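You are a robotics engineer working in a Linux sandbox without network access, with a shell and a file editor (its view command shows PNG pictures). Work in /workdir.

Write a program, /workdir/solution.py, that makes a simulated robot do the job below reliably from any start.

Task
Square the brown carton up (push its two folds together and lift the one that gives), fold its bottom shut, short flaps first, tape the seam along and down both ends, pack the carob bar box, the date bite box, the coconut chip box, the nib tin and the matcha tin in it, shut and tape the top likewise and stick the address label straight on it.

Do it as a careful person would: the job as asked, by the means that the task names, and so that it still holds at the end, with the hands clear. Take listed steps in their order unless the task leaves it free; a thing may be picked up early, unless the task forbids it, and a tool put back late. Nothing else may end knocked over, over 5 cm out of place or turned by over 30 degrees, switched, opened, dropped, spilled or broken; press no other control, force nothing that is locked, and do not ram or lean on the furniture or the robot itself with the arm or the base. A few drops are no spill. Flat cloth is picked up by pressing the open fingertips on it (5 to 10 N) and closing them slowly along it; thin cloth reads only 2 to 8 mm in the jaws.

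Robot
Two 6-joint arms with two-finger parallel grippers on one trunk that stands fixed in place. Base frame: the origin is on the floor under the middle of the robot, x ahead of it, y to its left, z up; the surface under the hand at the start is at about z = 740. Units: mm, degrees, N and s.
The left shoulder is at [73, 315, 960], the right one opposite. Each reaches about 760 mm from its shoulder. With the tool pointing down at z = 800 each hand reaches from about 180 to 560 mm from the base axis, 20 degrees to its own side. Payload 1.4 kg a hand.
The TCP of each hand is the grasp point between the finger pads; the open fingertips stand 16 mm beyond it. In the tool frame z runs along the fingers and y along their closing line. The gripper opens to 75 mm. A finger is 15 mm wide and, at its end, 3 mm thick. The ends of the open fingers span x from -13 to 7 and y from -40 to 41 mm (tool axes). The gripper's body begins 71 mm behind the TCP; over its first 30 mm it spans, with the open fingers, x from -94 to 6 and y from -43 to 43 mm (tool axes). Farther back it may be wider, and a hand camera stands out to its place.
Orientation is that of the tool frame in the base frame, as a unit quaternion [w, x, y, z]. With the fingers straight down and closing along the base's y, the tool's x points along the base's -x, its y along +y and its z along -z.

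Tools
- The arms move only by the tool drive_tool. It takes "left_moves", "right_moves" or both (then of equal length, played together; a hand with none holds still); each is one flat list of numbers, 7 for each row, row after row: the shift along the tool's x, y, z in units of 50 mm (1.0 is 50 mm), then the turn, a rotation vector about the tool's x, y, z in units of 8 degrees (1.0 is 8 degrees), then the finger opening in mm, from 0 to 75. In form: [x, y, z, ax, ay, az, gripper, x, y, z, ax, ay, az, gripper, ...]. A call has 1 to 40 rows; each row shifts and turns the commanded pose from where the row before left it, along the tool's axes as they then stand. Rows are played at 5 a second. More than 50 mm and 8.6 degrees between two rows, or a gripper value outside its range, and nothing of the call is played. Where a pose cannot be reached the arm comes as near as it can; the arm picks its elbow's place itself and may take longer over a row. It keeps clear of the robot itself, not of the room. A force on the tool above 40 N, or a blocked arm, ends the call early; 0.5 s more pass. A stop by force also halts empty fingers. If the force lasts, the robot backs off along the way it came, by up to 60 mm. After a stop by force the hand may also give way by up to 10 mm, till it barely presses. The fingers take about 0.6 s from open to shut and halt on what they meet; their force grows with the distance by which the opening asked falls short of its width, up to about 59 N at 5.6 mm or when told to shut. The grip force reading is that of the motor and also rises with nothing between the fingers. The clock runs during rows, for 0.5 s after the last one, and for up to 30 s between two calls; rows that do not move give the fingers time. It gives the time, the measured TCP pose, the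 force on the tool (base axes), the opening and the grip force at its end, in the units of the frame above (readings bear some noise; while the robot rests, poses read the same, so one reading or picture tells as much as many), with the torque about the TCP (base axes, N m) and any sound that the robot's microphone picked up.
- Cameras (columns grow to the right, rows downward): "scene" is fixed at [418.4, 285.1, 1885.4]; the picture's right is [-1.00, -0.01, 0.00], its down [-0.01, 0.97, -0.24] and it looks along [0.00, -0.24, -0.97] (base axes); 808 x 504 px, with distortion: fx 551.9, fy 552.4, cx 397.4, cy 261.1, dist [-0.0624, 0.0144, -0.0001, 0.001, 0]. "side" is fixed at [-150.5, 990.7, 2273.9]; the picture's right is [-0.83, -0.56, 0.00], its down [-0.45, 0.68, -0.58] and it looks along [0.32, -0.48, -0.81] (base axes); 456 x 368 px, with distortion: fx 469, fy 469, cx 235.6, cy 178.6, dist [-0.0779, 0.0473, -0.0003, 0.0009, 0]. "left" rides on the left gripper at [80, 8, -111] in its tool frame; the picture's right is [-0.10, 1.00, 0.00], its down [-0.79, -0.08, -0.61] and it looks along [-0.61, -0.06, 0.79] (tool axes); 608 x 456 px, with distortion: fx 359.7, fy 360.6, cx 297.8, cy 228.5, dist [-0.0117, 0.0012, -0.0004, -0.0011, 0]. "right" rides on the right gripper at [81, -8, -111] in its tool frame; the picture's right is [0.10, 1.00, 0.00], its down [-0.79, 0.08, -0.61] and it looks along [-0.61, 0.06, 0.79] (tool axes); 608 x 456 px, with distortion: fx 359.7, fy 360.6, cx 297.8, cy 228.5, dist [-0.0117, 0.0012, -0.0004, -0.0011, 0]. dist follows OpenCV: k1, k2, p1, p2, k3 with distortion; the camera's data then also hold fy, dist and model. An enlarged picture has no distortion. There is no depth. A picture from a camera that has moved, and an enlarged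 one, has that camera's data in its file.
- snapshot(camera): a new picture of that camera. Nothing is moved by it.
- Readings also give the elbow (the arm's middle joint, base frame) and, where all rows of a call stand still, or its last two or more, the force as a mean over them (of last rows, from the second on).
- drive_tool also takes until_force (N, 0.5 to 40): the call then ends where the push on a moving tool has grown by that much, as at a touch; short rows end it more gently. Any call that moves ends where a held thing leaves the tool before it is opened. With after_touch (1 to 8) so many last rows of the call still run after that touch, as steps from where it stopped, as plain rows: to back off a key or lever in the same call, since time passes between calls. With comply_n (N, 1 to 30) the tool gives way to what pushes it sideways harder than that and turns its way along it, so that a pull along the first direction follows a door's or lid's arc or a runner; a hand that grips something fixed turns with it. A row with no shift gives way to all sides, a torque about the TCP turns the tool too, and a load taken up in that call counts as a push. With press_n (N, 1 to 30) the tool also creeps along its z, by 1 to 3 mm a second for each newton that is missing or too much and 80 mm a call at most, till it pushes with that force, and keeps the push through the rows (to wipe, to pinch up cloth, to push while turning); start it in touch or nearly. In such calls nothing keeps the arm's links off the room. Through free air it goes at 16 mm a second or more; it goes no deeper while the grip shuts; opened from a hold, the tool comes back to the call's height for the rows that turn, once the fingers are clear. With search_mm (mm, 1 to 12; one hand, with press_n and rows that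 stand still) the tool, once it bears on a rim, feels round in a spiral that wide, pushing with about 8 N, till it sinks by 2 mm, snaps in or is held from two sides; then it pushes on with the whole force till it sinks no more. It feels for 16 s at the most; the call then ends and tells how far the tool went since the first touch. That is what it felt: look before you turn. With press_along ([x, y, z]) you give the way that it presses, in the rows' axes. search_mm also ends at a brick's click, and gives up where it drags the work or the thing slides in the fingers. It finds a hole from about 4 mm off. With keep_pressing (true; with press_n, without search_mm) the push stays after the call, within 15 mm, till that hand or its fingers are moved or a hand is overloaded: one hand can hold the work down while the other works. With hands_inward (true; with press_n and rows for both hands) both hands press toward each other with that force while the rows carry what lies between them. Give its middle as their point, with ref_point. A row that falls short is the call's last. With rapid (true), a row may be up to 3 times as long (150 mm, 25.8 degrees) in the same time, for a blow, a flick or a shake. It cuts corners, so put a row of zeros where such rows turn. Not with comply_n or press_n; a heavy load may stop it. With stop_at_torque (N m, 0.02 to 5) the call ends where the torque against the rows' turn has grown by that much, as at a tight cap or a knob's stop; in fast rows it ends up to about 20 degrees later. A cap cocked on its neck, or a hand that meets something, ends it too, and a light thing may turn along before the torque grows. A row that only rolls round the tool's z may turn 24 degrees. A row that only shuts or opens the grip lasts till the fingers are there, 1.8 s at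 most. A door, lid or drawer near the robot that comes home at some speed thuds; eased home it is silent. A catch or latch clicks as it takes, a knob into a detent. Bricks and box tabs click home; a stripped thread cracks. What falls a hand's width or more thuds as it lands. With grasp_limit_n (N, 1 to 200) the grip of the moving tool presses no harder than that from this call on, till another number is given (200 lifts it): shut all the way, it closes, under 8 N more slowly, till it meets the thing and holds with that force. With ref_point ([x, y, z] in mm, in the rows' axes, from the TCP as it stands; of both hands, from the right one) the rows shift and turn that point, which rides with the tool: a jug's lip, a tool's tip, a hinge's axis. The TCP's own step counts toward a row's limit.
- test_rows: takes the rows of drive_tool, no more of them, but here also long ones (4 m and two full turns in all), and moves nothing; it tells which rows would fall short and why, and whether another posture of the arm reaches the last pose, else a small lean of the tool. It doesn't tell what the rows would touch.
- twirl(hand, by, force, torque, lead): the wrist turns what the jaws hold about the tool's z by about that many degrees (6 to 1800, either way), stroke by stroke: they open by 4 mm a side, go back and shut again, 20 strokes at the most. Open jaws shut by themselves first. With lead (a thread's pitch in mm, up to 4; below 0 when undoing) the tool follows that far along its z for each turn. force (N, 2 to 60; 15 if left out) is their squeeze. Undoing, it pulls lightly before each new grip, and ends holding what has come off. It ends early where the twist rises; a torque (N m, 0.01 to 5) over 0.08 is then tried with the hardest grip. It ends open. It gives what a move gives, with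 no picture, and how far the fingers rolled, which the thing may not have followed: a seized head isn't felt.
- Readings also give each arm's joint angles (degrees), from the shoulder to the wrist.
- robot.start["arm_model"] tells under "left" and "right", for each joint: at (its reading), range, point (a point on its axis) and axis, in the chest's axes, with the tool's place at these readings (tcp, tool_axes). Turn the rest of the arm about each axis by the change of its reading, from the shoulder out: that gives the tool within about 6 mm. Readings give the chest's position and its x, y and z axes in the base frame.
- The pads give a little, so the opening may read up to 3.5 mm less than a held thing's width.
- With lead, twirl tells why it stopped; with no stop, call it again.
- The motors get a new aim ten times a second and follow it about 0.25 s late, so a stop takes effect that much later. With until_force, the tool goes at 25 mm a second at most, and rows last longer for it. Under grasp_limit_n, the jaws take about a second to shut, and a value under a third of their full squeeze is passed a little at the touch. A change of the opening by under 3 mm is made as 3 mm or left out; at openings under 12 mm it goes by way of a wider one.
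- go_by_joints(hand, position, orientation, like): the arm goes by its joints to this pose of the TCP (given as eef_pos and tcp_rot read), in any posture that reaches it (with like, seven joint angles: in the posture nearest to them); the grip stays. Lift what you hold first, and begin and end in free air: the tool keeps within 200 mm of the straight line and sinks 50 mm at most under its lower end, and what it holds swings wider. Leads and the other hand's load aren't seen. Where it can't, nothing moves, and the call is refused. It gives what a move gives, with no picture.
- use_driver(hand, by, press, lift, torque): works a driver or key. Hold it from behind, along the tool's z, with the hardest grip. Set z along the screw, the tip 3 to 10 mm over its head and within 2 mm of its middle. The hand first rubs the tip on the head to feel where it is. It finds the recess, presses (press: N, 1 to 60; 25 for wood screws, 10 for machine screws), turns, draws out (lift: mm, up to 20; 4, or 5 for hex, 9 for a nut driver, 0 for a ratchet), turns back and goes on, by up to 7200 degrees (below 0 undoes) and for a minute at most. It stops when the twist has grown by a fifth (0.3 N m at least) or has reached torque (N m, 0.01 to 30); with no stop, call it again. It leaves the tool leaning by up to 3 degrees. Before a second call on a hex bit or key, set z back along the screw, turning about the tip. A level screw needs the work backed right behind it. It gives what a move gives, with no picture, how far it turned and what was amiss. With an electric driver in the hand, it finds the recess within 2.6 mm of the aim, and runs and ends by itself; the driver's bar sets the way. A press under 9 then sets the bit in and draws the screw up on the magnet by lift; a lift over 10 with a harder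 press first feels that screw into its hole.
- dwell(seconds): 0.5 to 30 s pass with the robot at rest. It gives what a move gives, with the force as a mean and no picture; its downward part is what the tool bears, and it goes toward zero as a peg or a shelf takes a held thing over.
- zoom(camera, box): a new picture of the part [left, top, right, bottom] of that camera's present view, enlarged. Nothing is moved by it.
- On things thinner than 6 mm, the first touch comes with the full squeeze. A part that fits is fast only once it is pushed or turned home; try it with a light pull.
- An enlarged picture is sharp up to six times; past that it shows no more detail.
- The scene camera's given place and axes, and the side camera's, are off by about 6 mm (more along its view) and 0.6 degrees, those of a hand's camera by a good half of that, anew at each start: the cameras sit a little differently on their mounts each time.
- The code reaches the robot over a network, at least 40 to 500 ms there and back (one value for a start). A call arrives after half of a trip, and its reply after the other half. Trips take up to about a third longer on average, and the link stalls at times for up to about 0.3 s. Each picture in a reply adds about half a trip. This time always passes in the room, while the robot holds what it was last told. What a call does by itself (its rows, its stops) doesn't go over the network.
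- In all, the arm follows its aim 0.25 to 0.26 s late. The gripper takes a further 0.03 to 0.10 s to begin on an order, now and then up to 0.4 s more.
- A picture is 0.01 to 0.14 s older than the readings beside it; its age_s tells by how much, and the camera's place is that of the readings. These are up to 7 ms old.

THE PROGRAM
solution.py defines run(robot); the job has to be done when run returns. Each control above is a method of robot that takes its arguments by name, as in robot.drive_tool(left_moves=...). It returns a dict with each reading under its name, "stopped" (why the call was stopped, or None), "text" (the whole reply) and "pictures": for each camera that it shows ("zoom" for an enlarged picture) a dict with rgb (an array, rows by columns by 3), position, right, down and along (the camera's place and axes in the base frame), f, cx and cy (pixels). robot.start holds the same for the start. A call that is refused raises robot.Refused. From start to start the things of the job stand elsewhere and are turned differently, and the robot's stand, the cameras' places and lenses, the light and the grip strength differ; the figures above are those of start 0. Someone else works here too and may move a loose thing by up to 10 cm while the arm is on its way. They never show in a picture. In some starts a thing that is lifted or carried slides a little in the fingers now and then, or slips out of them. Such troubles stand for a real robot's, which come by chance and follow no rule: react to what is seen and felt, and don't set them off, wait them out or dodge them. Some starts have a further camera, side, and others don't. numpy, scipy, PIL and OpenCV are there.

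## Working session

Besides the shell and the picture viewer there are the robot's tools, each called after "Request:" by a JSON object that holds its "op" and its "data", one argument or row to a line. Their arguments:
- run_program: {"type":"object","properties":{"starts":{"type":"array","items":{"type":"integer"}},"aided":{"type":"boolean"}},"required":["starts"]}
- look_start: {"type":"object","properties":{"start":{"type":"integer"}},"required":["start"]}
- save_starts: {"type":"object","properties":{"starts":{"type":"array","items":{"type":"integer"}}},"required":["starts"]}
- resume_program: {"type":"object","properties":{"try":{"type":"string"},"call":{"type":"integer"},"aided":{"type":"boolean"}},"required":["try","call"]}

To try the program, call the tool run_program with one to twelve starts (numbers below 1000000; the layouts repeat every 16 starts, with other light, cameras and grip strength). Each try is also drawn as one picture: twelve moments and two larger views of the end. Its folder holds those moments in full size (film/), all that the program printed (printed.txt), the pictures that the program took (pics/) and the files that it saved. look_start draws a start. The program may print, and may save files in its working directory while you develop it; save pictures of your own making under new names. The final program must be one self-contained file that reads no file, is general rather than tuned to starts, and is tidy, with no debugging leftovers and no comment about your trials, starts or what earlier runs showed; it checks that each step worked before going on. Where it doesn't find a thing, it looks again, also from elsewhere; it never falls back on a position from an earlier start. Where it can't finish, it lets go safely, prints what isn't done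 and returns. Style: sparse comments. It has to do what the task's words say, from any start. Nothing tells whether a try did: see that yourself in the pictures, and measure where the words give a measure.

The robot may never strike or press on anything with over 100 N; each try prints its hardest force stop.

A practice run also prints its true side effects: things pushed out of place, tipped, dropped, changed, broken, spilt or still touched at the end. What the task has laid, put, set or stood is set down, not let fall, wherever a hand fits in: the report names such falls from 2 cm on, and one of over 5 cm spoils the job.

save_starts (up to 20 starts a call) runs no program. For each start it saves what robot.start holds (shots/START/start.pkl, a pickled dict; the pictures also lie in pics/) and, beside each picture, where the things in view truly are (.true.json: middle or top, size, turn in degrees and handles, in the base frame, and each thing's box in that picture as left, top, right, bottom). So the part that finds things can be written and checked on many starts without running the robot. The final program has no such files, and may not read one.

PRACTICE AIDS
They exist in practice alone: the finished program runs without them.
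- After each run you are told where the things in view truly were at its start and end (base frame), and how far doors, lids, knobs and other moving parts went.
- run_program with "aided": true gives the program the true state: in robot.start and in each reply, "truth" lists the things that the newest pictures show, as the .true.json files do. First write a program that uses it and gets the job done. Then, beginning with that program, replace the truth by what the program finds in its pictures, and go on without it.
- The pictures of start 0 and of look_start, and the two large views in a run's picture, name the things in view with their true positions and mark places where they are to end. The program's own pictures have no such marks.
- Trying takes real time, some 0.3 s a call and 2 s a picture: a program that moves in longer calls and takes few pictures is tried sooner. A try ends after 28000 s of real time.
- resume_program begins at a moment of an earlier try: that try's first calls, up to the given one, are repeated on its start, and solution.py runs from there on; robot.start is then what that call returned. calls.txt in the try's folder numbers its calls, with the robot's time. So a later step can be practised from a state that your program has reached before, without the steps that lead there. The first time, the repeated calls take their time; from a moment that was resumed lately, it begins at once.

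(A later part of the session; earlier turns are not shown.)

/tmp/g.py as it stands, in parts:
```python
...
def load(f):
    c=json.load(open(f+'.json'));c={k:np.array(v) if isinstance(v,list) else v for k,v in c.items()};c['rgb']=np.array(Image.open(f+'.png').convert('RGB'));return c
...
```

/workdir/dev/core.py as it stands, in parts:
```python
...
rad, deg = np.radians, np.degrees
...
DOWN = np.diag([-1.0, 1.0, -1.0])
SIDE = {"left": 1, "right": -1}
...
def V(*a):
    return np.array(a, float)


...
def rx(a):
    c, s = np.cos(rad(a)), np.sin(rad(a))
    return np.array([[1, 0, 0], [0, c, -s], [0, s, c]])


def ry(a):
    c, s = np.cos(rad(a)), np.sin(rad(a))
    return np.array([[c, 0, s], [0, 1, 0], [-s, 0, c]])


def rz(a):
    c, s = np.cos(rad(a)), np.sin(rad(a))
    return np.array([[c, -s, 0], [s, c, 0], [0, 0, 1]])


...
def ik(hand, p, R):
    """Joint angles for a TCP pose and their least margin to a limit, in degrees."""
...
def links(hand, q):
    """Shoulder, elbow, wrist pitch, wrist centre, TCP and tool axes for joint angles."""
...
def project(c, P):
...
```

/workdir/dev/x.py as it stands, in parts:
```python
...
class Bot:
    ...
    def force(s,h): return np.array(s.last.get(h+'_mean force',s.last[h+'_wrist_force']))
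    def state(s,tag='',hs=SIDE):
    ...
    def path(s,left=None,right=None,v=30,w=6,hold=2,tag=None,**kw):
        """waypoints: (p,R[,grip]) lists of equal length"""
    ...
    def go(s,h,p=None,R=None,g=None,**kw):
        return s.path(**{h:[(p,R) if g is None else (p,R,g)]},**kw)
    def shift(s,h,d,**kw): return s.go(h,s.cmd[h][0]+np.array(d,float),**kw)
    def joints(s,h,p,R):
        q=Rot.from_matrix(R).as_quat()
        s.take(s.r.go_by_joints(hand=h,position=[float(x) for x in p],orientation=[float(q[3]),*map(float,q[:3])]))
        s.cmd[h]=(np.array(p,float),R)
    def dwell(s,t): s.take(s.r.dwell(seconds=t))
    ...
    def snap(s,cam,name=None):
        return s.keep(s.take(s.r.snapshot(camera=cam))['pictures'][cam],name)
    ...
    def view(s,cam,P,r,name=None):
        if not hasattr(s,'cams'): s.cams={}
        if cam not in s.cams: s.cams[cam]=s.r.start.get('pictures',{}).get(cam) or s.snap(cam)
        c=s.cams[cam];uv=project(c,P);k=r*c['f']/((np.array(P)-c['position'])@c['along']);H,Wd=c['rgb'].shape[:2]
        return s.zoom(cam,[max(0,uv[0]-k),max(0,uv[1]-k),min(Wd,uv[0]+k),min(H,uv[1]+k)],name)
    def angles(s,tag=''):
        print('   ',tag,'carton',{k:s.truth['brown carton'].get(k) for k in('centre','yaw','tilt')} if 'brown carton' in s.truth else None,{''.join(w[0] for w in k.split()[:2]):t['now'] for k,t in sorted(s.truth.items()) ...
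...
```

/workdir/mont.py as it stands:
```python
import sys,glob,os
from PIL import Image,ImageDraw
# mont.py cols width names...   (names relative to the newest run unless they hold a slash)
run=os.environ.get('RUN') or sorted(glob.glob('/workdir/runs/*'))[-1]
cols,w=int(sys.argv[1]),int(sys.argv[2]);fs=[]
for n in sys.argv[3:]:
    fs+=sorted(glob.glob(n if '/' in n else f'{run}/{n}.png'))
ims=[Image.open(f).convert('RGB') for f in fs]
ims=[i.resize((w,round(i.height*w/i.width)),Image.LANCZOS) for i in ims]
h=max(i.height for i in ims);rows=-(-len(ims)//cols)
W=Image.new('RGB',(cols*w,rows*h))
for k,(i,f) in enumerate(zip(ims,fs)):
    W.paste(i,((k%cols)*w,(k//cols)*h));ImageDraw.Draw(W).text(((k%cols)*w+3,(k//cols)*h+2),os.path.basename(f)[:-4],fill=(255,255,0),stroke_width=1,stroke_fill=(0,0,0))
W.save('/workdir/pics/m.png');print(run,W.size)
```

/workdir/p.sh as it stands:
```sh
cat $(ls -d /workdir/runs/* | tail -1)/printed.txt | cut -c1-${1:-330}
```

View /workdir/pics/m.png

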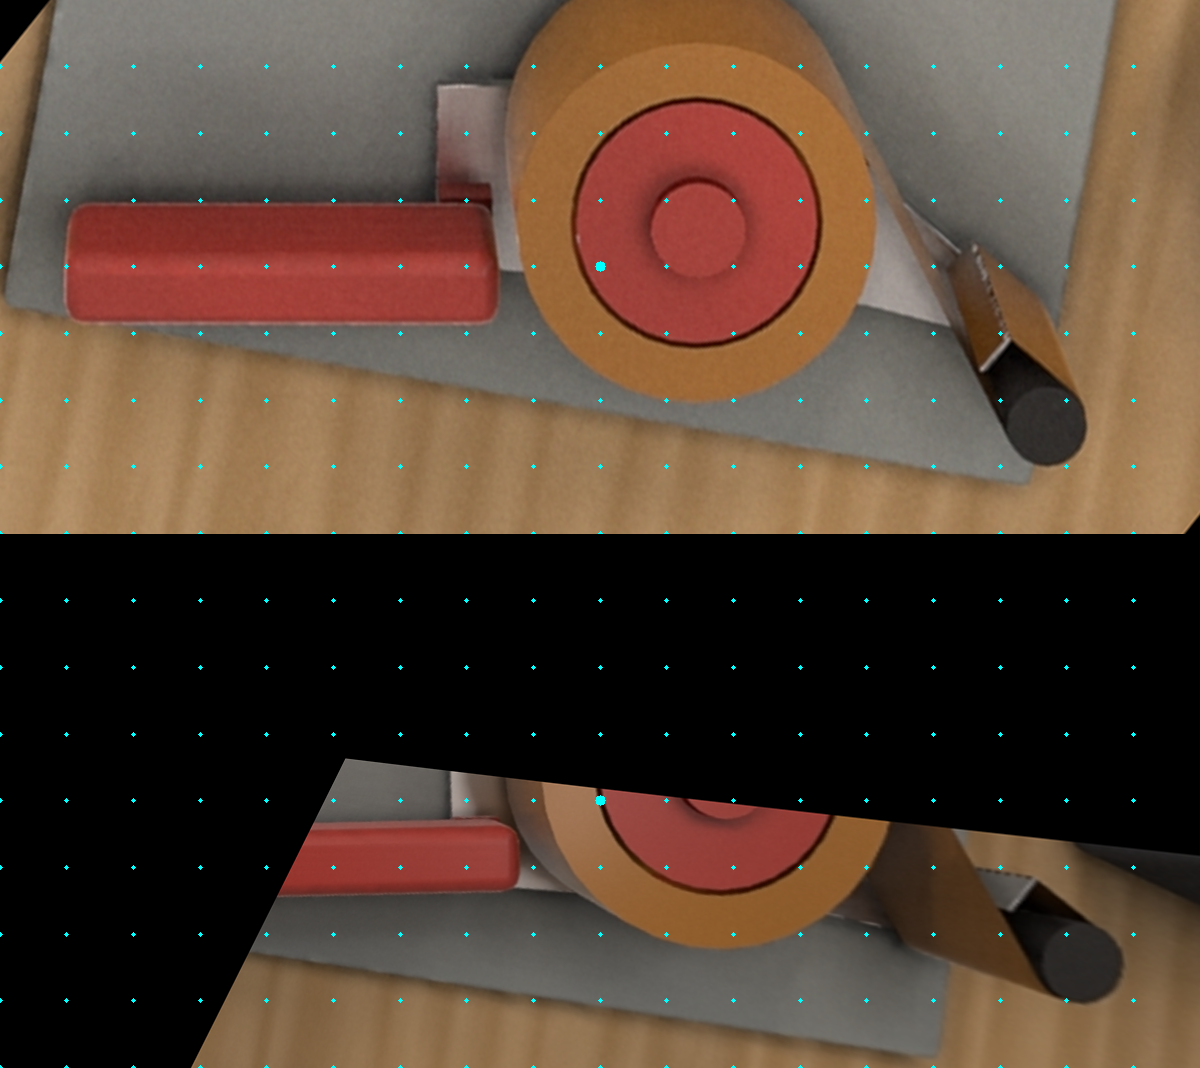

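```bash
cd /workdir; cat > solution.py <<'E'
import sys;sys.path.insert(0,'/workdir/dev')
from x import *
def run(robot):
    b=Bot(robot)
    Y=rz(-8)
    for i,(ro,g) in enumerate([(0,0),(0,75),(90,0)]):
        R=Y@ry(-90)@rz(ro)@DOWN
        if i==0: b.joints('left',[560,230,1150],R)
        b.go('left',[560,230,1150],R,g,hold=8,tag='pose')
        b.view('scene',[430,240,1150],150,f'g{i}')
    b.joints('left',[450,260,900],ry(-20)@DOWN)
    T=b.truth['brown carton'];C=rz(T['yaw']+90);o=V(*T['centre'][:2],740)
    P=lambda x,y,z:o+C@V(x,y,z)
    RL=C@rx(-30)@ry(-15)@DOWN;RR=C@rx(30)@ry(-15)@DOWN
    tl=lambda p:p-RL@V(0,0,16);tr=lambda p:p-RR@V(0,0,16)
    b.path(left=[(tl(P(0,125,70)),RL,0)],right=[(tr(P(0,-275,70)),RR,0)],hold=5,tag='above')
    b.shift('left',[0,0,-90],v=5,until_force=5,tag='tl');b.shift('left',[0,0,2])
    b.shift('right',[0,0,-90],v=5,until_force=5,tag='tr');b.shift('right',[0,0,2])
    b.view('scene',P(0,-70,0),220,'s0');b.angles()
    b.shift('left',C@V(0,-13,0),v=4,tag='l in')
    b.shift('right',C@V(0,22,0),v=4,tag='r in');b.snap('right');b.angles()
    p0=b.cmd['right'][0]
    for k,th in enumerate([8,15,25,40,55,70,85,100,110]):
        b.go('right',p0+C@V(0,150*(1-np.cos(rad(th))),150*np.sin(rad(th))-8),v=8,hold=3)
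        b.state(f'th{th}');b.view('scene',P(0,-70,60),220,f's{k+1}');b.angles()
E
python3 - <<'E'
import sys;sys.path.insert(0,'dev')
from x import *
print(ik('left',V(560,230,1150),rz(-8)@ry(-90)@DOWN),ik('left',V(515,200,755),rx(-30)@ry(-15)@DOWN),ik('right',V(515,-200,755),rx(30)@ry(-15)@DOWN),ik('right',V(515,0,900),rx(30)@ry(-15)@DOWN))
E
```

```text
(array([  8. ,  -1.3, 111.9, -20.6,  90. ,  -0. ]), np.float64(63.1478813265517)) (array([ 1.8, 51.9, 87.9, 22.1, 61.7, 10.4]), np.float64(59.6555580761024)) (array([ 1.8, 51.9, 87.9, 22.1, 61.7, 10.4]), np.float64(59.6555580761024)) (array([25.2, 48.1, 60.6, 43.6, 70.9, 34. ]), np.float64(25.48906009373839))
```

Request:
{"op": "run_program", "data": {
  "starts": [3],
  "aided": true
}}

```text
start 3: the program ran to its end; ended at 57 s after 35 calls; force stops 0; side effects: none; picture: runs/006_start3/film.png
truly, at the start (base frame, mm): brown carton middle [519.0, 74.0, 742.0], turned -88.0 degrees; carob bar box middle [370.0, 363.0, 764.0], turned -97.0 degrees; brown carton inside top [474.0, 72.0, 818.0], turned -88.0 degrees; date bite box middle [449.0, 353.0, 766.0], turned -97.0 degrees; coconut chip box middle [523.0, 344.0, 766.0], turned -97.0 degrees; nib tin middle [601.0, 379.0, 767.0], turned -97.0 degrees; matcha tin middle [589.0, 290.0, 767.0], turned -97.0 degrees; address label middle [762.0, -243.0, 815.0], turned -104.0 degrees; brown carton back bottom flap middle [435.0, -79.0, 751.0], turned to 0.0 degrees (shut 90.0, open 0.0); brown carton front bottom flap middle [430.0, 71.0, 742.0], turned to 0.0 degrees (shut 90.0, open 0.0); brown carton left bottom flap middle [433.0, 106.0, 748.0], turned to 0.0 degrees (shut 90.0, open 0.0); brown carton right bottom flap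 middle [441.0, -114.0, 744.0], turned to -0.0 degrees (shut 90.0, open 0.0); brown carton back wall middle [524.0, -76.0, 751.0], turned to 178.0 degrees (shut 90.0, open 0.0); brown carton left wall middle [518.0, 109.0, 748.0], turned to 2.0 degrees (shut 90.0, open 0.0); brown carton back top flap middle [613.0, -73.0, 751.0], turned to 0.0 degrees (shut 90.0, open 0.0); brown carton front top flap middle [608.0, 77.0, 742.0], turned to 0.0 degrees (shut 90.0, open 0.0)
truly, at the end (base frame, mm): brown carton middle [519.0, 74.0, 742.0], turned -88.0 degrees; carob bar box middle [370.0, 363.0, 764.0], turned -97.0 degrees; brown carton inside top [474.0, 72.0, 818.0], turned -88.0 degrees; date bite box middle [449.0, 353.0, 766.0], turned -97.0 degrees; coconut chip box middle [523.0, 344.0, 766.0], turned -97.0 degrees; nib tin middle [601.0, 379.0, 767.0], turned -97.0 degrees; matcha tin middle [589.0, 290.0, 767.0], turned -97.0 degrees; address label middle [762.0, -243.0, 815.0], turned -104.0 degrees; brown carton left wall middle [518.0, 109.0, 748.0], turned to 2.0 degrees (shut 90.0, open 0.0); brown carton left bottom flap middle [433.0, 106.0, 748.0], turned to 0.0 degrees (shut 90.0, open 0.0); brown carton left top flap middle [602.0, 112.0, 748.0], turned to 0.0 degrees (shut 90.0, open 0.0); brown carton front bottom flap middle [430.0, 71.0, 742.0], turned to 0.0 degrees (shut 90.0, open 0.0); brown carton front top flap middle [608.0, 77.0, 742.0], turned to 0.0 degrees (shut 90.0, open 0.0); snack board middle [479.0, 349.0, 744.0], turned -97.0 degrees; brown carton back wall middle [524.0, -76.0, 751.0], turned to 178.0 degrees (shut 90.0, open 0.0); brown carton back bottom flap middle [435.0, -79.0, 751.0], turned to 0.0 degrees (shut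 90.0, open 0.0)
truly, parts that move: brown carton back bottom flap turns from 90 (shut) to 0 (open) degrees: 0 at the start, 0 to 0 on the way, 0 at the end; brown carton front bottom flap turns from 90 (shut) to 0 (open) degrees: 0 at the start, 0 to 0 on the way, 0 at the end; brown carton left bottom flap turns from 90 (shut) to 0 (open) degrees: 0 at the start, 0 to 0 on the way, 0 at the end; brown carton right bottom flap turns from 90 (shut) to 0 (open) degrees: -0 at the start, -0 to -0 on the way, -0 at the end; brown carton back wall turns from 90 (shut) to 0 (open) degrees: 178 at the start, 178 to 178 on the way, 178 at the end; brown carton left wall turns from 90 (shut) to 0 (open) degrees: 2 at the start, 2 to 2 on the way, 2 at the end; brown carton back top flap turns from 90 (shut) to 0 (open) degrees: 0 at the start, 0 to 0 on the way, 0 at the end; brown carton front top flap turns from 90 (shut) to 0 (open) degrees: 0 at the start, 0 to 0 on the way, 0 at the end
F[-0.2  0.5  0.4] w0.0 | r [ 517.1 -175.7  809. ] e[ -7.2  -3.6 -18.2] r[-0.3  1.7  0.2] F[-0.1 -0.8 -3.5] w0.0
     carton {'centre': [519.0, 74.0, 742.0], 'yaw': -88.0, 'tilt': 0} {'bb': 0.0, 'bt': 0.0, 'bw': 178.0, 'fb': 0.0, 'ft': 0.0, 'lb': 0.0, 'lt': 0.0, 'lw': 2.0, 'rb': -0.0, 'rw': 2.0}
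[th40] t=43.7 | l [514.  193.7 757.1] e[-3.   2.  -1.2] r[-0.2  0.5 -0.4] F[-0.2  0.6  0.5] w0.0 | r [ 518.  -153.3  841.4] e[ -5.6  -2.3 -18.8] r[-0.5  1.9  0.2] F[-0.8 -0.5 -3.4] w0.0
     carton {'centre': [519.0, 74.0, 742.0], 'yaw': -88.0, 'tilt': 0} {'bb': 0.0, 'bt': 0.0, 'bw': 178.0, 'fb': 0.0, 'ft': 0.0, 'lb': 0.0, 'lt': 0.0, 'lw': 2.0, 'rb': -0.0, 'rw': 2.0}
[th55] t=46.3 | l [514.1 193.4 757.1] e[-2.9  1.7 -1.2] r[-0.3  0.5 -0.4] F[-0.1  0.8  0.3] w0.0 | r [ 517.8 -124.5  866.3] e[ -4.8  -2.3 -20.4] r[-0.6  2.   0.2] F[-0.3 -0.7 -3.6] w0.0
     carton {'centre': [519.0, 74.0, 742.0], 'yaw': -88.0, 'tilt': 0} {'bb': 0.0, 'bt': 0.0, 'bw': 178.0, 'fb': 0.0, 'ft': 0.0, 'lb': 0.0, 'lt': 0.0, 'lw': 2.0, 'rb': -0.0, 'rw': 2.0}
[th70] t=48.9 | l [514.1 193.3 757.1] e[-2.9  1.6 -1.2] r[-0.3  0.5 -0.4] F[-0.2  0.7  0.4] w0.0 | r [518.2 -89.1 887. ] e[ -3.2  -1.6 -17.8] r[-0.6  1.4  0.3] F[-1.9 -0.7 -3.1] w0.0
     carton {'centre': [519.0, 74.0, 742.0], 'yaw': -88.0, 'tilt': 0} {'bb': 0.0, 'bt': 0.0, 'bw': 178.0, 'fb': 0.0, 'ft': 0.0, 'lb': 0.0, 'lt': 0.0, 'lw': 2.0, 'rb': -0.0, 'rw': 2.0}
[th85] t=51.5 | l [514.1 193.2 757.1] e[-2.9  1.5 -1.2] r[-0.3  0.4 -0.4] F[-0.1  0.4  0.5] w0.0 | r [520.  -51.  912.4] e[-0.1 -1.7 -0.8] r[-0.  -0.5  0.2] F[-8.4 -3.1 -2.2] w0.0
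     carton {'centre': [519.0, 74.0, 742.0], 'yaw': -88.0, 'tilt': 0} {'bb': 0.0, 'bt': 0.0, 'bw': 178.0, 'fb': 0.0, 'ft': 0.0, 'lb': 0.0, 'lt': 0.0, 'lw': 2.0, 'rb': -0.0, 'rw': 2.0}
[th100] t=54.1 | l [514.5 193.2 756.8] e[-2.5  1.5 -1.5] r[-0.3  0.4 -0.4] F[-0.3  0.8  0.5] w0.0 | r [519.9 -10.9 916.7] e[ 1.2 -0.7  5.2] r[ 0.2 -1.1  0.3] F[-11.   -5.   -1.9] w0.0
     carton {'centre': [519.0, 74.0, 742.0], 'yaw': -88.0, 'tilt': 0} {'bb': 0.0, 'bt': 0.0, 'bw': 178.0, 'fb': 0.0, 'ft': 0.0, 'lb': 0.0, 'lt': 0.0, 'lw': 2.0, 'rb': -0.0, 'rw': 2.0}
[th110] t=56.5 | l [514.6 193.1 756.8] e[-2.4  1.4 -1.5] r[-0.3  0.4 -0.4] F[0.  0.6 0.6] w0.0 | r [518.6  13.8 909.1] e[ 0.8 -1.3  4.3] r[ 0.1 -0.8  0.3] F[-11.3  -5.6  -2. ] w0.0
     carton {'centre': [519.0, 74.0, 742.0], 'yaw': -88.0, 'tilt': 0} {'bb': 0.0, 'bt': 0.0, 'bw': 178.0, 'fb': 0.0, 'ft': 0.0, 'lb': 0.0, 'lt': 0.0, 'lw': 2.0, 'rb': -0.0, 'rw': 2.0}
```

```bash
cd /workdir; ./p.sh 260; python3 mont.py 3 560 'g?' s0 s2 s4 s6 s7 s9
```

```text
[pose] t=4.3 | l [ 562.8  228.1 1146.3] e[ 2.8 -1.9 -3.7] r[ 0.4  0.8 -0.4] F[ 5.  -0.5  2.7] w0.0
[pose] t=7.9 | l [ 562.9  227.8 1145.9] e[ 2.9 -2.2 -4.1] r[ 0.5  0.9 -0.5] F[ 0.1 -0.1  0.2] w74.4
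[pose] t=13.5 | l [ 557.6  228.6 1159.5] e[-2.4 -1.4  9.5] r[ 0.5 -0.7  0. ] F[ 0.1 -0.7  3.1] w0.0
[above] t=19.2 | l [503.4 206.1 825.7] e[-6.8 -0.4  2.3] r[ 0.8  0.6 -0.6] F[-8.1 -0.9  0.9] w0.0 | r [ 520.3 -210.9  827.3] e[-4.4 -2.2  3.9] r[-0.9  0.7 -0.9] F[-8.2  0.4  0.6] w0.0
[tl] t=23.6 | l [516.5 204.7 756.3] e[0. 0. 0.] r[0. 0. 0.] F[-0.4 -0.2  1.1] w0.0 STOP stopped in row 19 (left hand): the force on the tool changed by as much as was asked; the commanded pose now lies on the row's line, as far along as the tool got ## stopped
[tr] t=29.0 | r [ 525.6 -208.1  769.8] e[0. 0. 0.] r[0. 0. 0.] F[0.4 0.  0.8] w0.0 STOP stopped in row 18 (right hand): the force on the tool changed by as much as was asked; the commanded pose now lies on the row's line, as far along as the tool got ## stoppe
     carton {'centre': [519.0, 74.0, 742.0], 'yaw': -88.0, 'tilt': 0} {'bb': 0.0, 'bt': 0.0, 'bw': 178.0, 'fb': 0.0, 'ft': 0.0, 'lb': 0.0, 'lt': 0.0, 'lw': 2.0, 'rb': -0.0}
[l in] t=32.5 | l [514.2 194.3 756.8] e[-2.8  2.6 -1.5] r[-0.3  0.4 -0.3] F[-0.5  0.9  0.4] w0.0
[r in] t=34.7 | r [ 524.4 -189.7  770.3] e[-0.4 -3.6 -1.5] r[-0.1  0.3  0.2] F[ 4.6 -0.5 -0.5] w0.0
     carton {'centre': [519.0, 74.0, 742.0], 'yaw': -88.0, 'tilt': 0} {'bb': 0.0, 'bt': 0.0, 'bw': 178.0, 'fb': 0.0, 'ft': 0.0, 'lb': 0.0, 'lt': 0.0, 'lw': 2.0, 'rb': -0.0, 'rw': 2.0}
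[th8] t=36.5 | l [514.3 194.  756.8] e[-2.7  2.3 -1.5] r[-0.3  0.4 -0.3] F[-0.4  0.6  0.4] w0.0 | r [ 523.7 -188.2  772.4] e[ -1.1  -3.5 -12.3] r[-0.1  0.6  0.1] F[ 5.1 -0.6 -3. ] w0.0
     carton {'centre': [519.0, 74.0, 742.0], 'yaw': -88.0, 'tilt': 0} {'bb': 0.0, 'bt': 0.0, 'bw': 178.0, 'fb': 0.0, 'ft': 0.0, 'lb': 0.0, 'lt': 0.0, 'lw': 2.0, 'rb': -0.0, 'rw': 2.0}
[th15] t=38.7 | l [514.3 193.9 756.8] e[-2.7  2.2 -1.5] r[-0.3  0.4 -0.3] F[-0.3  0.4  0.2] w0.0 | r [ 520.  -184.7  788.2] e[ -4.7  -3.7 -14.4] r[-0.2  1.3  0.1] F[ 2.2 -0.3 -3.4] w0.0
     carton {'centre': [519.0, 74.0, 742.0], 'yaw': -88.0, 'tilt': 0} {'bb': 0.0, 'bt': 0.0, 'bw': 178.0, 'fb': 0.0, 'ft': 0.0, 'lb': 0.0, 'lt': 0.0, 'lw': 2.0, 'rb': -0.0, 'rw': 2.0}
[th25] t=41.1 | l [514.3 193.8 756.8] e[-2.7  2.1 -1.5] r[-0.3  0.5 -0.4] F[-0.2  0.5  0.4] w0.0 | r [ 517.1 -175.7  809. ] e[ -7.2  -3.6 -18.2] r[-0.3  1.7  0.2] F[-0.1 -0.8 -3.5] w0.0
     carton {'centre': [519.0, 74.0, 742.0], 'yaw': -88.0, 'tilt': 0} {'bb': 0.0, 'bt': 0.0, 'bw': 178.0, 'fb': 0.0, 'ft': 0.0, 'lb': 0.0, 'lt': 0.0, 'lw': 2.0, 'rb': -0.0, 'rw': 2.0}
[th40] t=43.7 | l [514.  193.7 757.1] e[-3.   2.  -1.2] r[-0.2  0.5 -0.4] F[-0.2  0.6  0.5] w0.0 | r [ 518.  -153.3  841.4] e[ -5.6  -2.3 -18.8] r[-0.5  1.9  0.2] F[-0.8 -0.5 -3.4] w0.0
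     carton {'centre': [519.0, 74.0, 742.0], 'yaw': -88.0, 'tilt': 0} {'bb': 0.0, 'bt': 0.0, 'bw': 178.0, 'fb': 0.0, 'ft': 0.0, 'lb': 0.0, 'lt': 0.0, 'lw': 2.0, 'rb': -0.0, 'rw': 2.0}
[th55] t=46.3 | l [514.1 193.4 757.1] e[-2.9  1.7 -1.2] r[-0.3  0.5 -0.4] F[-0.1  0.8  0.3] w0.0 | r [ 517.8 -124.5  866.3] e[ -4.8  -2.3 -20.4] r[-0.6  2.   0.2] F[-0.3 -0.7 -3.6] w0.0
     carton {'centre': [519.0, 74.0, 742.0], 'yaw': -88.0, 'tilt': 0} {'bb': 0.0, 'bt': 0.0, 'bw': 178.0, 'fb': 0.0, 'ft': 0.0, 'lb': 0.0, 'lt': 0.0, 'lw': 2.0, 'rb': -0.0, 'rw': 2.0}
[th70] t=48.9 | l [514.1 193.3 757.1] e[-2.9  1.6 -1.2] r[-0.3  0.5 -0.4] F[-0.2  0.7  0.4] w0.0 | r [518.2 -89.1 887. ] e[ -3.2  -1.6 -17.8] r[-0.6  1.4  0.3] F[-1.9 -0.7 -3.1] w0.0
     carton {'centre': [519.0, 74.0, 742.0], 'yaw': -88.0, 'tilt': 0} {'bb': 0.0, 'bt': 0.0, 'bw': 178.0, 'fb': 0.0, 'ft': 0.0, 'lb': 0.0, 'lt': 0.0, 'lw': 2.0, 'rb': -0.0, 'rw': 2.0}
[th85] t=51.5 | l [514.1 193.2 757.1] e[-2.9  1.5 -1.2] r[-0.3  0.4 -0.4] F[-0.1  0.4  0.5] w0.0 | r [520.  -51.  912.4] e[-0.1 -1.7 -0.8] r[-0.  -0.5  0.2] F[-8.4 -3.1 -2.2] w0.0
     carton {'centre': [519.0, 74.0, 742.0], 'yaw': -88.0, 'tilt': 0} {'bb': 0.0, 'bt': 0.0, 'bw': 178.0, 'fb': 0.0, 'ft': 0.0, 'lb': 0.0, 'lt': 0.0, 'lw': 2.0, 'rb': -0.0, 'rw': 2.0}
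[th100] t=54.1 | l [514.5 193.2 756.8] e[-2.5  1.5 -1.5] r[-0.3  0.4 -0.4] F[-0.3  0.8  0.5] w0.0 | r [519.9 -10.9 916.7] e[ 1.2 -0.7  5.2] r[ 0.2 -1.1  0.3] F[-11.   -5.   -1.9] w0.0
     carton {'centre': [519.0, 74.0, 742.0], 'yaw': -88.0, 'tilt': 0} {'bb': 0.0, 'bt': 0.0, 'bw': 178.0, 'fb': 0.0, 'ft': 0.0, 'lb': 0.0, 'lt': 0.0, 'lw': 2.0, 'rb': -0.0, 'rw': 2.0}
[th110] t=56.5 | l [514.6 193.1 756.8] e[-2.4  1.4 -1.5] r[-0.3  0.4 -0.4] F[0.  0.6 0.6] w0.0 | r [518.6  13.8 909.1] e[ 0.8 -1.3  4.3] r[ 0.1 -0.8  0.3] F[-11.3  -5.6  -2. ] w0.0
     carton {'centre': [519.0, 74.0, 742.0], 'yaw': -88.0, 'tilt': 0} {'bb': 0.0, 'bt': 0.0, 'bw': 178.0, 'fb': 0.0, 'ft': 0.0, 'lb': 0.0, 'lt': 0.0, 'lw': 2.0, 'rb': -0.0, 'rw': 2.0}
/workdir/runs/006_start3 (1680, 1053)
```

View /workdir/pics/m.png

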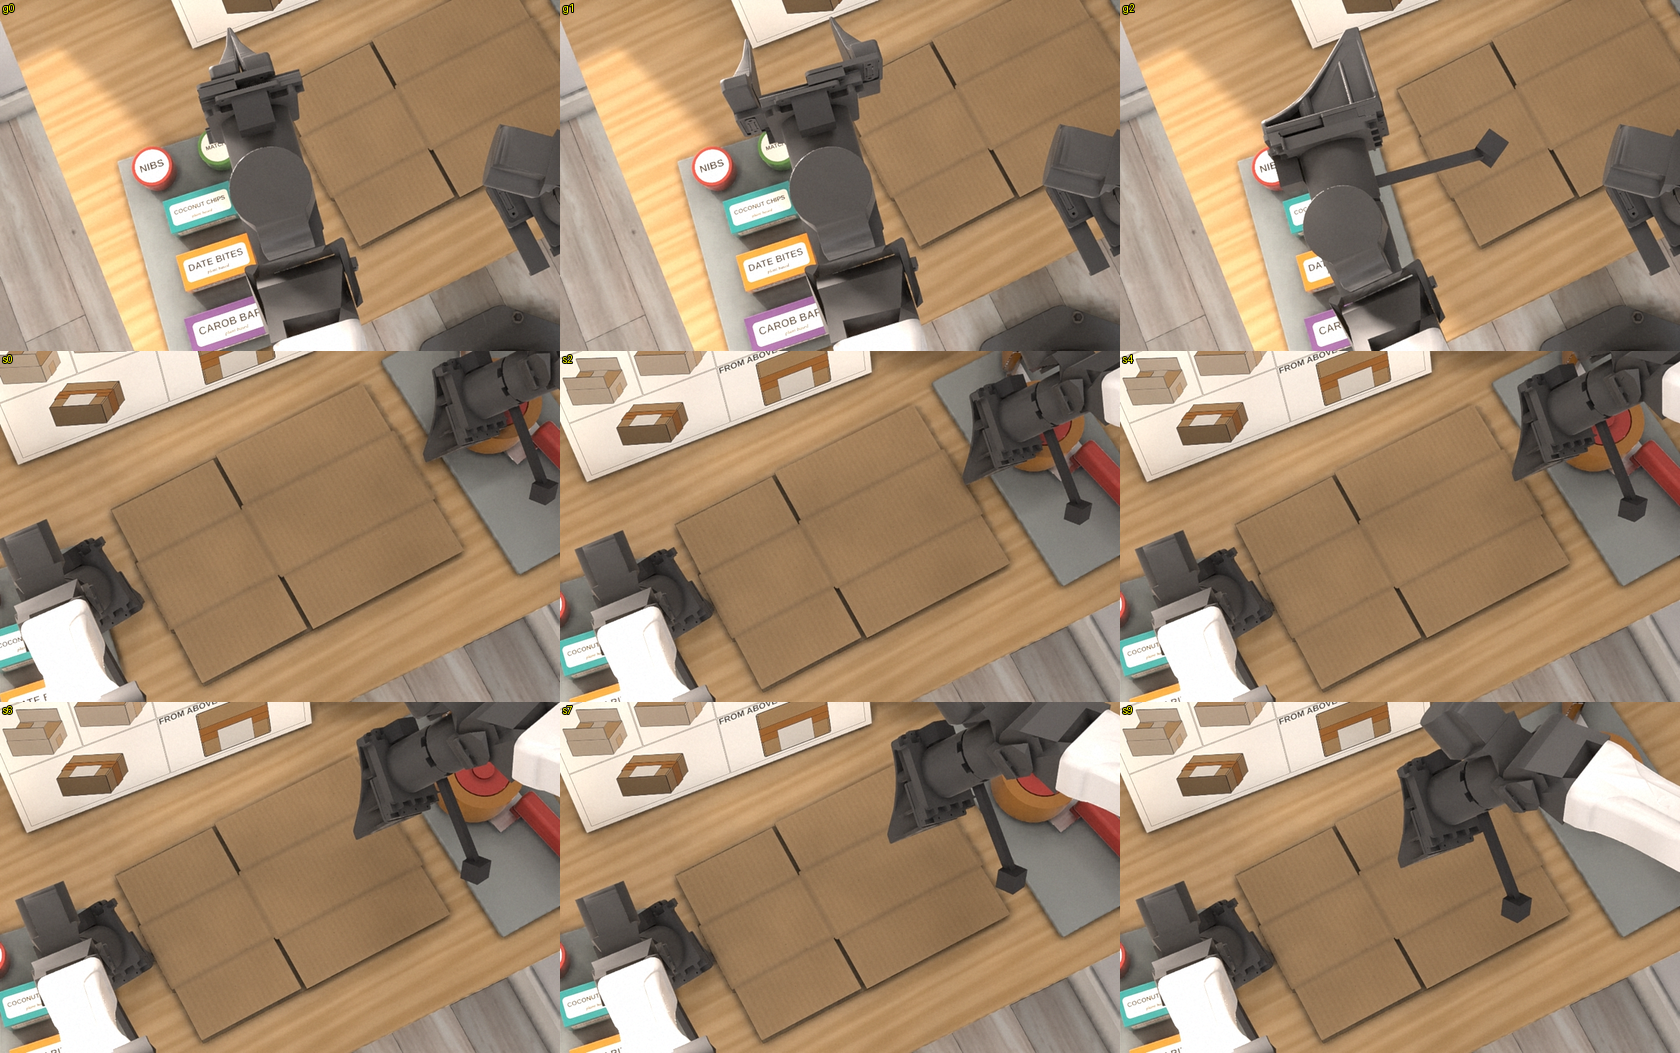

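```bash
cd /workdir; cat > solution.py <<'E'
import sys;sys.path.insert(0,'/workdir/dev')
from x import *
def run(robot):
    b=Bot(robot);rng=np.random.default_rng(1);log=[]
    def Q(h): a=b.last[h+'_joint angles'];return np.array(a[:2]+a[3:])
    for k in range(14):
        T={}
        for h,s in SIDE.items():
            while 1:
                p=V(rng.uniform(280,540),s*rng.uniform(130,330),rng.uniform(900,980))
                R=rz(-s*rng.uniform(0,40))@ry(rng.uniform(-50,0))@rx(rng.uniform(-20,20))@rz(rng.uniform(-60,60))@DOWN
                q=ik(h,p,R)
                q0=ik(h,*b.cmd[h])[0]
                if q[1]>10: break
            T[h]=[links(h,q0+(q[0]-q0)*t)[4:] for t in np.linspace(0,1,7)[1:]]
        for j in range(3):
            q0={h:Q(h) for h in SIDE}
            if j:
                T={h:[links(h,ik(h,*b.cmd[h])[0]+rng.uniform(-4,4,6))[4:]] for h in SIDE}
            ok=b.path(**T,hold=0)
            q1={h:Q(h) for h in SIDE}
            b.path(left=[(None,None)],right=[(None,None)],hold=2)
            q2={h:Q(h) for h in SIDE}
            b.dwell(1.5)
            for h in SIDE: log.append(dict(h=h,q0=q0[h],q1=q1[h],q2=q2[h],q=Q(h),qc=ik(h,*b.cmd[h])[0],F=b.force(h),T=b.last[h+'_ft_torque'],ok=ok))
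        for h in SIDE: b.snap(h,f'c{k}{h}')
    pickle.dump(log,open('log.pkl','wb'))
E
```

```text
(no output)
```

Request:
{"op": "run_program", "data": {
  "starts": [9],
  "aided": true
}}

```text
start 9: the program ran to its end; ended at 215 s after 154 calls; force stops 0; side effects: none; picture: runs/007_start9/film.png
truly, at the start (base frame, mm): brown carton middle [396.0, -24.0, 742.0], turned -99.0 degrees; carob bar box middle [319.0, 270.0, 764.0], turned -92.0 degrees; brown carton inside top [352.0, -18.0, 818.0], turned -99.0 degrees; date bite box middle [399.0, 267.0, 766.0], turned -92.0 degrees; coconut chip box middle [474.0, 265.0, 766.0], turned -92.0 degrees; nib tin middle [547.0, 308.0, 767.0], turned -92.0 degrees; matcha tin middle [544.0, 218.0, 767.0], turned -92.0 degrees; address label middle [749.0, -386.0, 815.0], turned -64.0 degrees; brown carton front bottom flap middle [308.0, -11.0, 742.0], turned to 0.0 degrees (shut 90.0, open 0.0); brown carton left bottom flap middle [317.0, 23.0, 748.0], turned to 0.0 degrees (shut 90.0, open 0.0); brown carton back bottom flap middle [285.0, -159.0, 751.0], turned to 0.0 degrees (shut 90.0, open 0.0); brown carton left wall middle [401.0, 10.0, 748.0], turned to 2.0 degrees (shut 90.0, open 0.0); brown carton back wall middle [373.0, -172.0, 751.0], turned to 178.0 degrees (shut 90.0, open 0.0); brown carton front top flap middle [484.0, -38.0, 742.0], turned to 0.0 degrees (shut 90.0, open 0.0); brown carton left top flap middle [485.0, -3.0, 748.0], turned to 0.0 degrees (shut 90.0, open 0.0); brown carton back top flap middle [461.0, -186.0, 751.0], turned to 0.0 degrees (shut 90.0, open 0.0)
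truly, at the end (base frame, mm): brown carton middle [396.0, -24.0, 742.0], turned -99.0 degrees; carob bar box middle [319.0, 270.0, 764.0], turned -92.0 degrees; brown carton inside top [352.0, -18.0, 818.0], turned -99.0 degrees; date bite box middle [399.0, 267.0, 766.0], turned -92.0 degrees; coconut chip box middle [474.0, 265.0, 766.0], turned -92.0 degrees; nib tin middle [547.0, 308.0, 767.0], turned -92.0 degrees; matcha tin middle [544.0, 218.0, 767.0], turned -92.0 degrees; address label middle [749.0, -386.0, 815.0], turned -64.0 degrees; snack board middle [429.0, 266.0, 744.0], turned -92.0 degrees; brown carton right top flap middle [451.0, -220.0, 744.0], turned to -0.0 degrees (shut 90.0, open 0.0); red tape gun middle [451.0, -451.0, 777.0], turned 23.0 degrees; brown carton left bottom flap middle [317.0, 23.0, 748.0], turned to 0.0 degrees (shut 90.0, open 0.0); brown carton right wall middle [367.0, -207.0, 744.0], turned to 2.0 degrees (shut 90.0, open 0.0); brown carton back top flap middle [461.0, -186.0, 751.0], turned to 0.0 degrees (shut 90.0, open 0.0); brown carton back wall middle [373.0, -172.0, 751.0], turned to 178.0 degrees (shut 90.0, open 0.0); brown carton left wall middle [401.0, 10.0, 748.0], turned to 2.0 degrees (shut 90.0, open 0.0)
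truly, parts that move: brown carton front bottom flap turns from 90 (shut) to 0 (open) degrees: 0 at the start, 0 to 0 on the way, 0 at the end; brown carton left bottom flap turns from 90 (shut) to 0 (open) degrees: 0 at the start, 0 to 0 on the way, 0 at the end; brown carton back bottom flap turns from 90 (shut) to 0 (open) degrees: 0 at the start, 0 to 0 on the way, 0 at the end; brown carton left wall turns from 90 (shut) to 0 (open) degrees: 2 at the start, 2 to 2 on the way, 2 at the end; brown carton back wall turns from 90 (shut) to 0 (open) degrees: 178 at the start, 178 to 178 on the way, 178 at the end; brown carton front top flap turns from 90 (shut) to 0 (open) degrees: 0 at the start, 0 to 0 on the way, 0 at the end; brown carton left top flap turns from 90 (shut) to 0 (open) degrees: 0 at the start, 0 to 0 on the way, 0 at the end; brown carton back top flap turns from 90 (shut) to 0 (open) degrees: 0 at the start, 0 to 0 on the way, 0 at the end
```

```bash
cd /workdir; cat > /tmp/a.py <<'E'
import sys,glob;sys.path.insert(0,'/workdir/dev')
from x import *
L=pickle.load(open(sorted(glob.glob('runs/*'))[-1]+'/log.pkl','rb'))
np.set_printoptions(precision=2)
for h in SIDE:
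    l=[x for x in L if x['h']==h]
    for j in range(6):
        d=np.array([x['q'][j]-x['q0'][j] for x in l]);e=np.array([x['q'][j]-x['qc'][j] for x in l])
        e1=np.array([x['q1'][j]-x['q'][j] for x in l]);e2=np.array([x['q2'][j]-x['q'][j] for x in l])
        r=np.array([np.linalg.norm(links(h,x['q'])[3][:2]-V(60,300*SIDE[h])) for x in l])
        o=f'{h} j{j+1}'
        for nm,m in(('+',d>0.4),('-',d<-0.4),('0',abs(d)<=0.4)):
            if m.sum()>1:o+=f' | {nm} n{m.sum()} e {e[m].mean():.2f} sd {e[m].std():.2f} [{e[m].min():.1f},{e[m].max():.1f}] slope {np.polyfit(r[m],e[m],1)[0]*100:.2f}'
        print(o,'late',np.abs(e1).mean().round(2),np.abs(e2).mean().round(2))
E
python3 /tmp/a.py
```

```text
left j1 | + n16 e -0.23 sd 0.11 [-0.5,-0.0] slope 0.11 | - n22 e 0.32 sd 0.14 [-0.0,0.6] slope 0.05 | 0 n4 e 0.18 sd 0.21 [-0.1,0.5] slope -0.28 late 0.09 0.0
left j2 | + n11 e -0.97 sd 0.30 [-1.3,-0.2] slope -0.30 | - n17 e 0.91 sd 0.30 [0.4,1.6] slope 0.34 | 0 n14 e 0.17 sd 0.89 [-1.6,1.4] slope 0.09 late 0.08 0.01
left j3 | + n16 e -0.69 sd 0.31 [-1.1,-0.1] slope 0.13 | - n16 e 1.04 sd 0.29 [0.4,1.4] slope -0.16 | 0 n10 e -0.01 sd 0.61 [-0.9,1.2] slope -0.02 late 0.11 0.03
left j4 | + n14 e -0.67 sd 0.24 [-1.0,-0.1] slope 0.02 | - n18 e 0.84 sd 0.28 [0.4,1.5] slope -0.17 | 0 n10 e -0.05 sd 0.45 [-0.7,0.8] slope -0.15 late 0.32 0.0
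left j5 | + n19 e -0.76 sd 0.15 [-1.0,-0.5] slope -0.02 | - n21 e 0.67 sd 0.20 [0.3,1.1] slope 0.07 | 0 n2 e 0.01 sd 0.42 [-0.4,0.4] slope -40.78 late 0.39 0.01
left j6 | + n19 e -0.60 sd 0.16 [-1.0,-0.3] slope 0.03 | - n21 e 0.30 sd 0.13 [-0.1,0.6] slope 0.03 | 0 n2 e -0.26 sd 0.26 [-0.5,0.0] slope 1.91 late 0.52 0.0
right j1 | + n20 e -0.26 sd 0.15 [-0.6,0.1] slope -0.03 | - n21 e 0.21 sd 0.18 [-0.1,0.6] slope 0.03 late 0.08 0.02
right j2 | + n17 e -0.81 sd 0.27 [-1.3,-0.4] slope -0.38 | - n14 e 1.07 sd 0.25 [0.4,1.5] slope 0.25 | 0 n11 e -0.24 sd 0.70 [-0.9,1.1] slope 0.34 late 0.08 0.01
right j3 | + n16 e -0.60 sd 0.19 [-1.0,-0.2] slope 0.07 | - n17 e 1.14 sd 0.23 [0.6,1.5] slope 0.11 | 0 n9 e 0.26 sd 0.58 [-0.6,1.3] slope -0.29 late 0.11 0.04
right j4 | + n20 e -0.83 sd 0.17 [-1.2,-0.5] slope 0.05 | - n16 e 0.57 sd 0.17 [0.3,0.9] slope 0.07 | 0 n6 e -0.39 sd 0.45 [-1.0,0.3] slope -0.16 late 0.4 0.0
right j5 | + n17 e -0.60 sd 0.15 [-0.9,-0.3] slope -0.04 | - n19 e 0.41 sd 0.19 [0.1,0.8] slope 0.04 | 0 n6 e -0.11 sd 0.22 [-0.4,0.2] slope 0.14 late 0.29 0.0
right j6 | + n15 e -0.65 sd 0.22 [-1.3,-0.3] slope 0.02 | - n15 e 0.63 sd 0.13 [0.3,0.9] slope 0.01 | 0 n12 e -0.13 sd 0.43 [-0.9,0.6] slope 0.08 late 0.46 0.0
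```

```bash
cd /workdir; cat > /tmp/o.py <<'E'
import sys,glob;sys.path.insert(0,'/workdir/dev')
from x import *
run='runs/007_start9'
def boxl(t,z=None):
    c=V(*t['centre']);s=V(*t['size'])/2;R=rz(t['yaw'])
    P=[c+R@V(a*s[0],b*s[1],s[2]) for a,b in((1,1),(1,-1),(-1,-1),(-1,1),(1,1))];return np.array(P)
ims=[]
T=pickle.load(open(f'{run}/c13right.pkl','rb'))[1]
for k in range(14):
  for h in SIDE:
    c,_,l=pickle.load(open(f'{run}/c{k}{h}.pkl','rb'));im=c['rgb'].copy()
    L=[boxl(T[n]) for n in T if n in('snack board','tape gun board','carob bar box','date bite box','coconut chip box','address label')]
    t=T['brown carton'];R=rz(t['yaw']+90);o=V(*t['centre'][:2],0)
    L.append(np.array([o+R@V(*p) for p in((-125,110,745),(125,110,745),(125,-260,752),(-125,-260,752),(-125,110,745))]))
    n=0
    for P in L:
        P=np.concatenate([np.linspace(P[i],P[i+1],20) for i in range(4)]);ok=(P-c['position'])@c['along']>50
        uv=project(c,P[ok]);n+=((uv[:,0]>0)&(uv[:,0]<608)&(uv[:,1]>0)&(uv[:,1]<250)).sum()
        for u in uv:
            if abs(u).max()<2000:cv2.circle(im,(int(u[0]),int(u[1])),1,(0,255,0),-1)
    ims.append((n,im[:330],k,h))
ims.sort(key=lambda x:-x[0]);print([(x[2],x[3]) for x in ims[:6]])
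Image.fromarray(np.vstack([np.hstack([x[1] for x in ims[i*3:i*3+3]]) for i in range(2)])).save('pics/m.png')
E
python3 /tmp/o.py
```

```text
[(7, 'left'), (10, 'left'), (4, 'left'), (6, 'left'), (5, 'right'), (13, 'left')]
```

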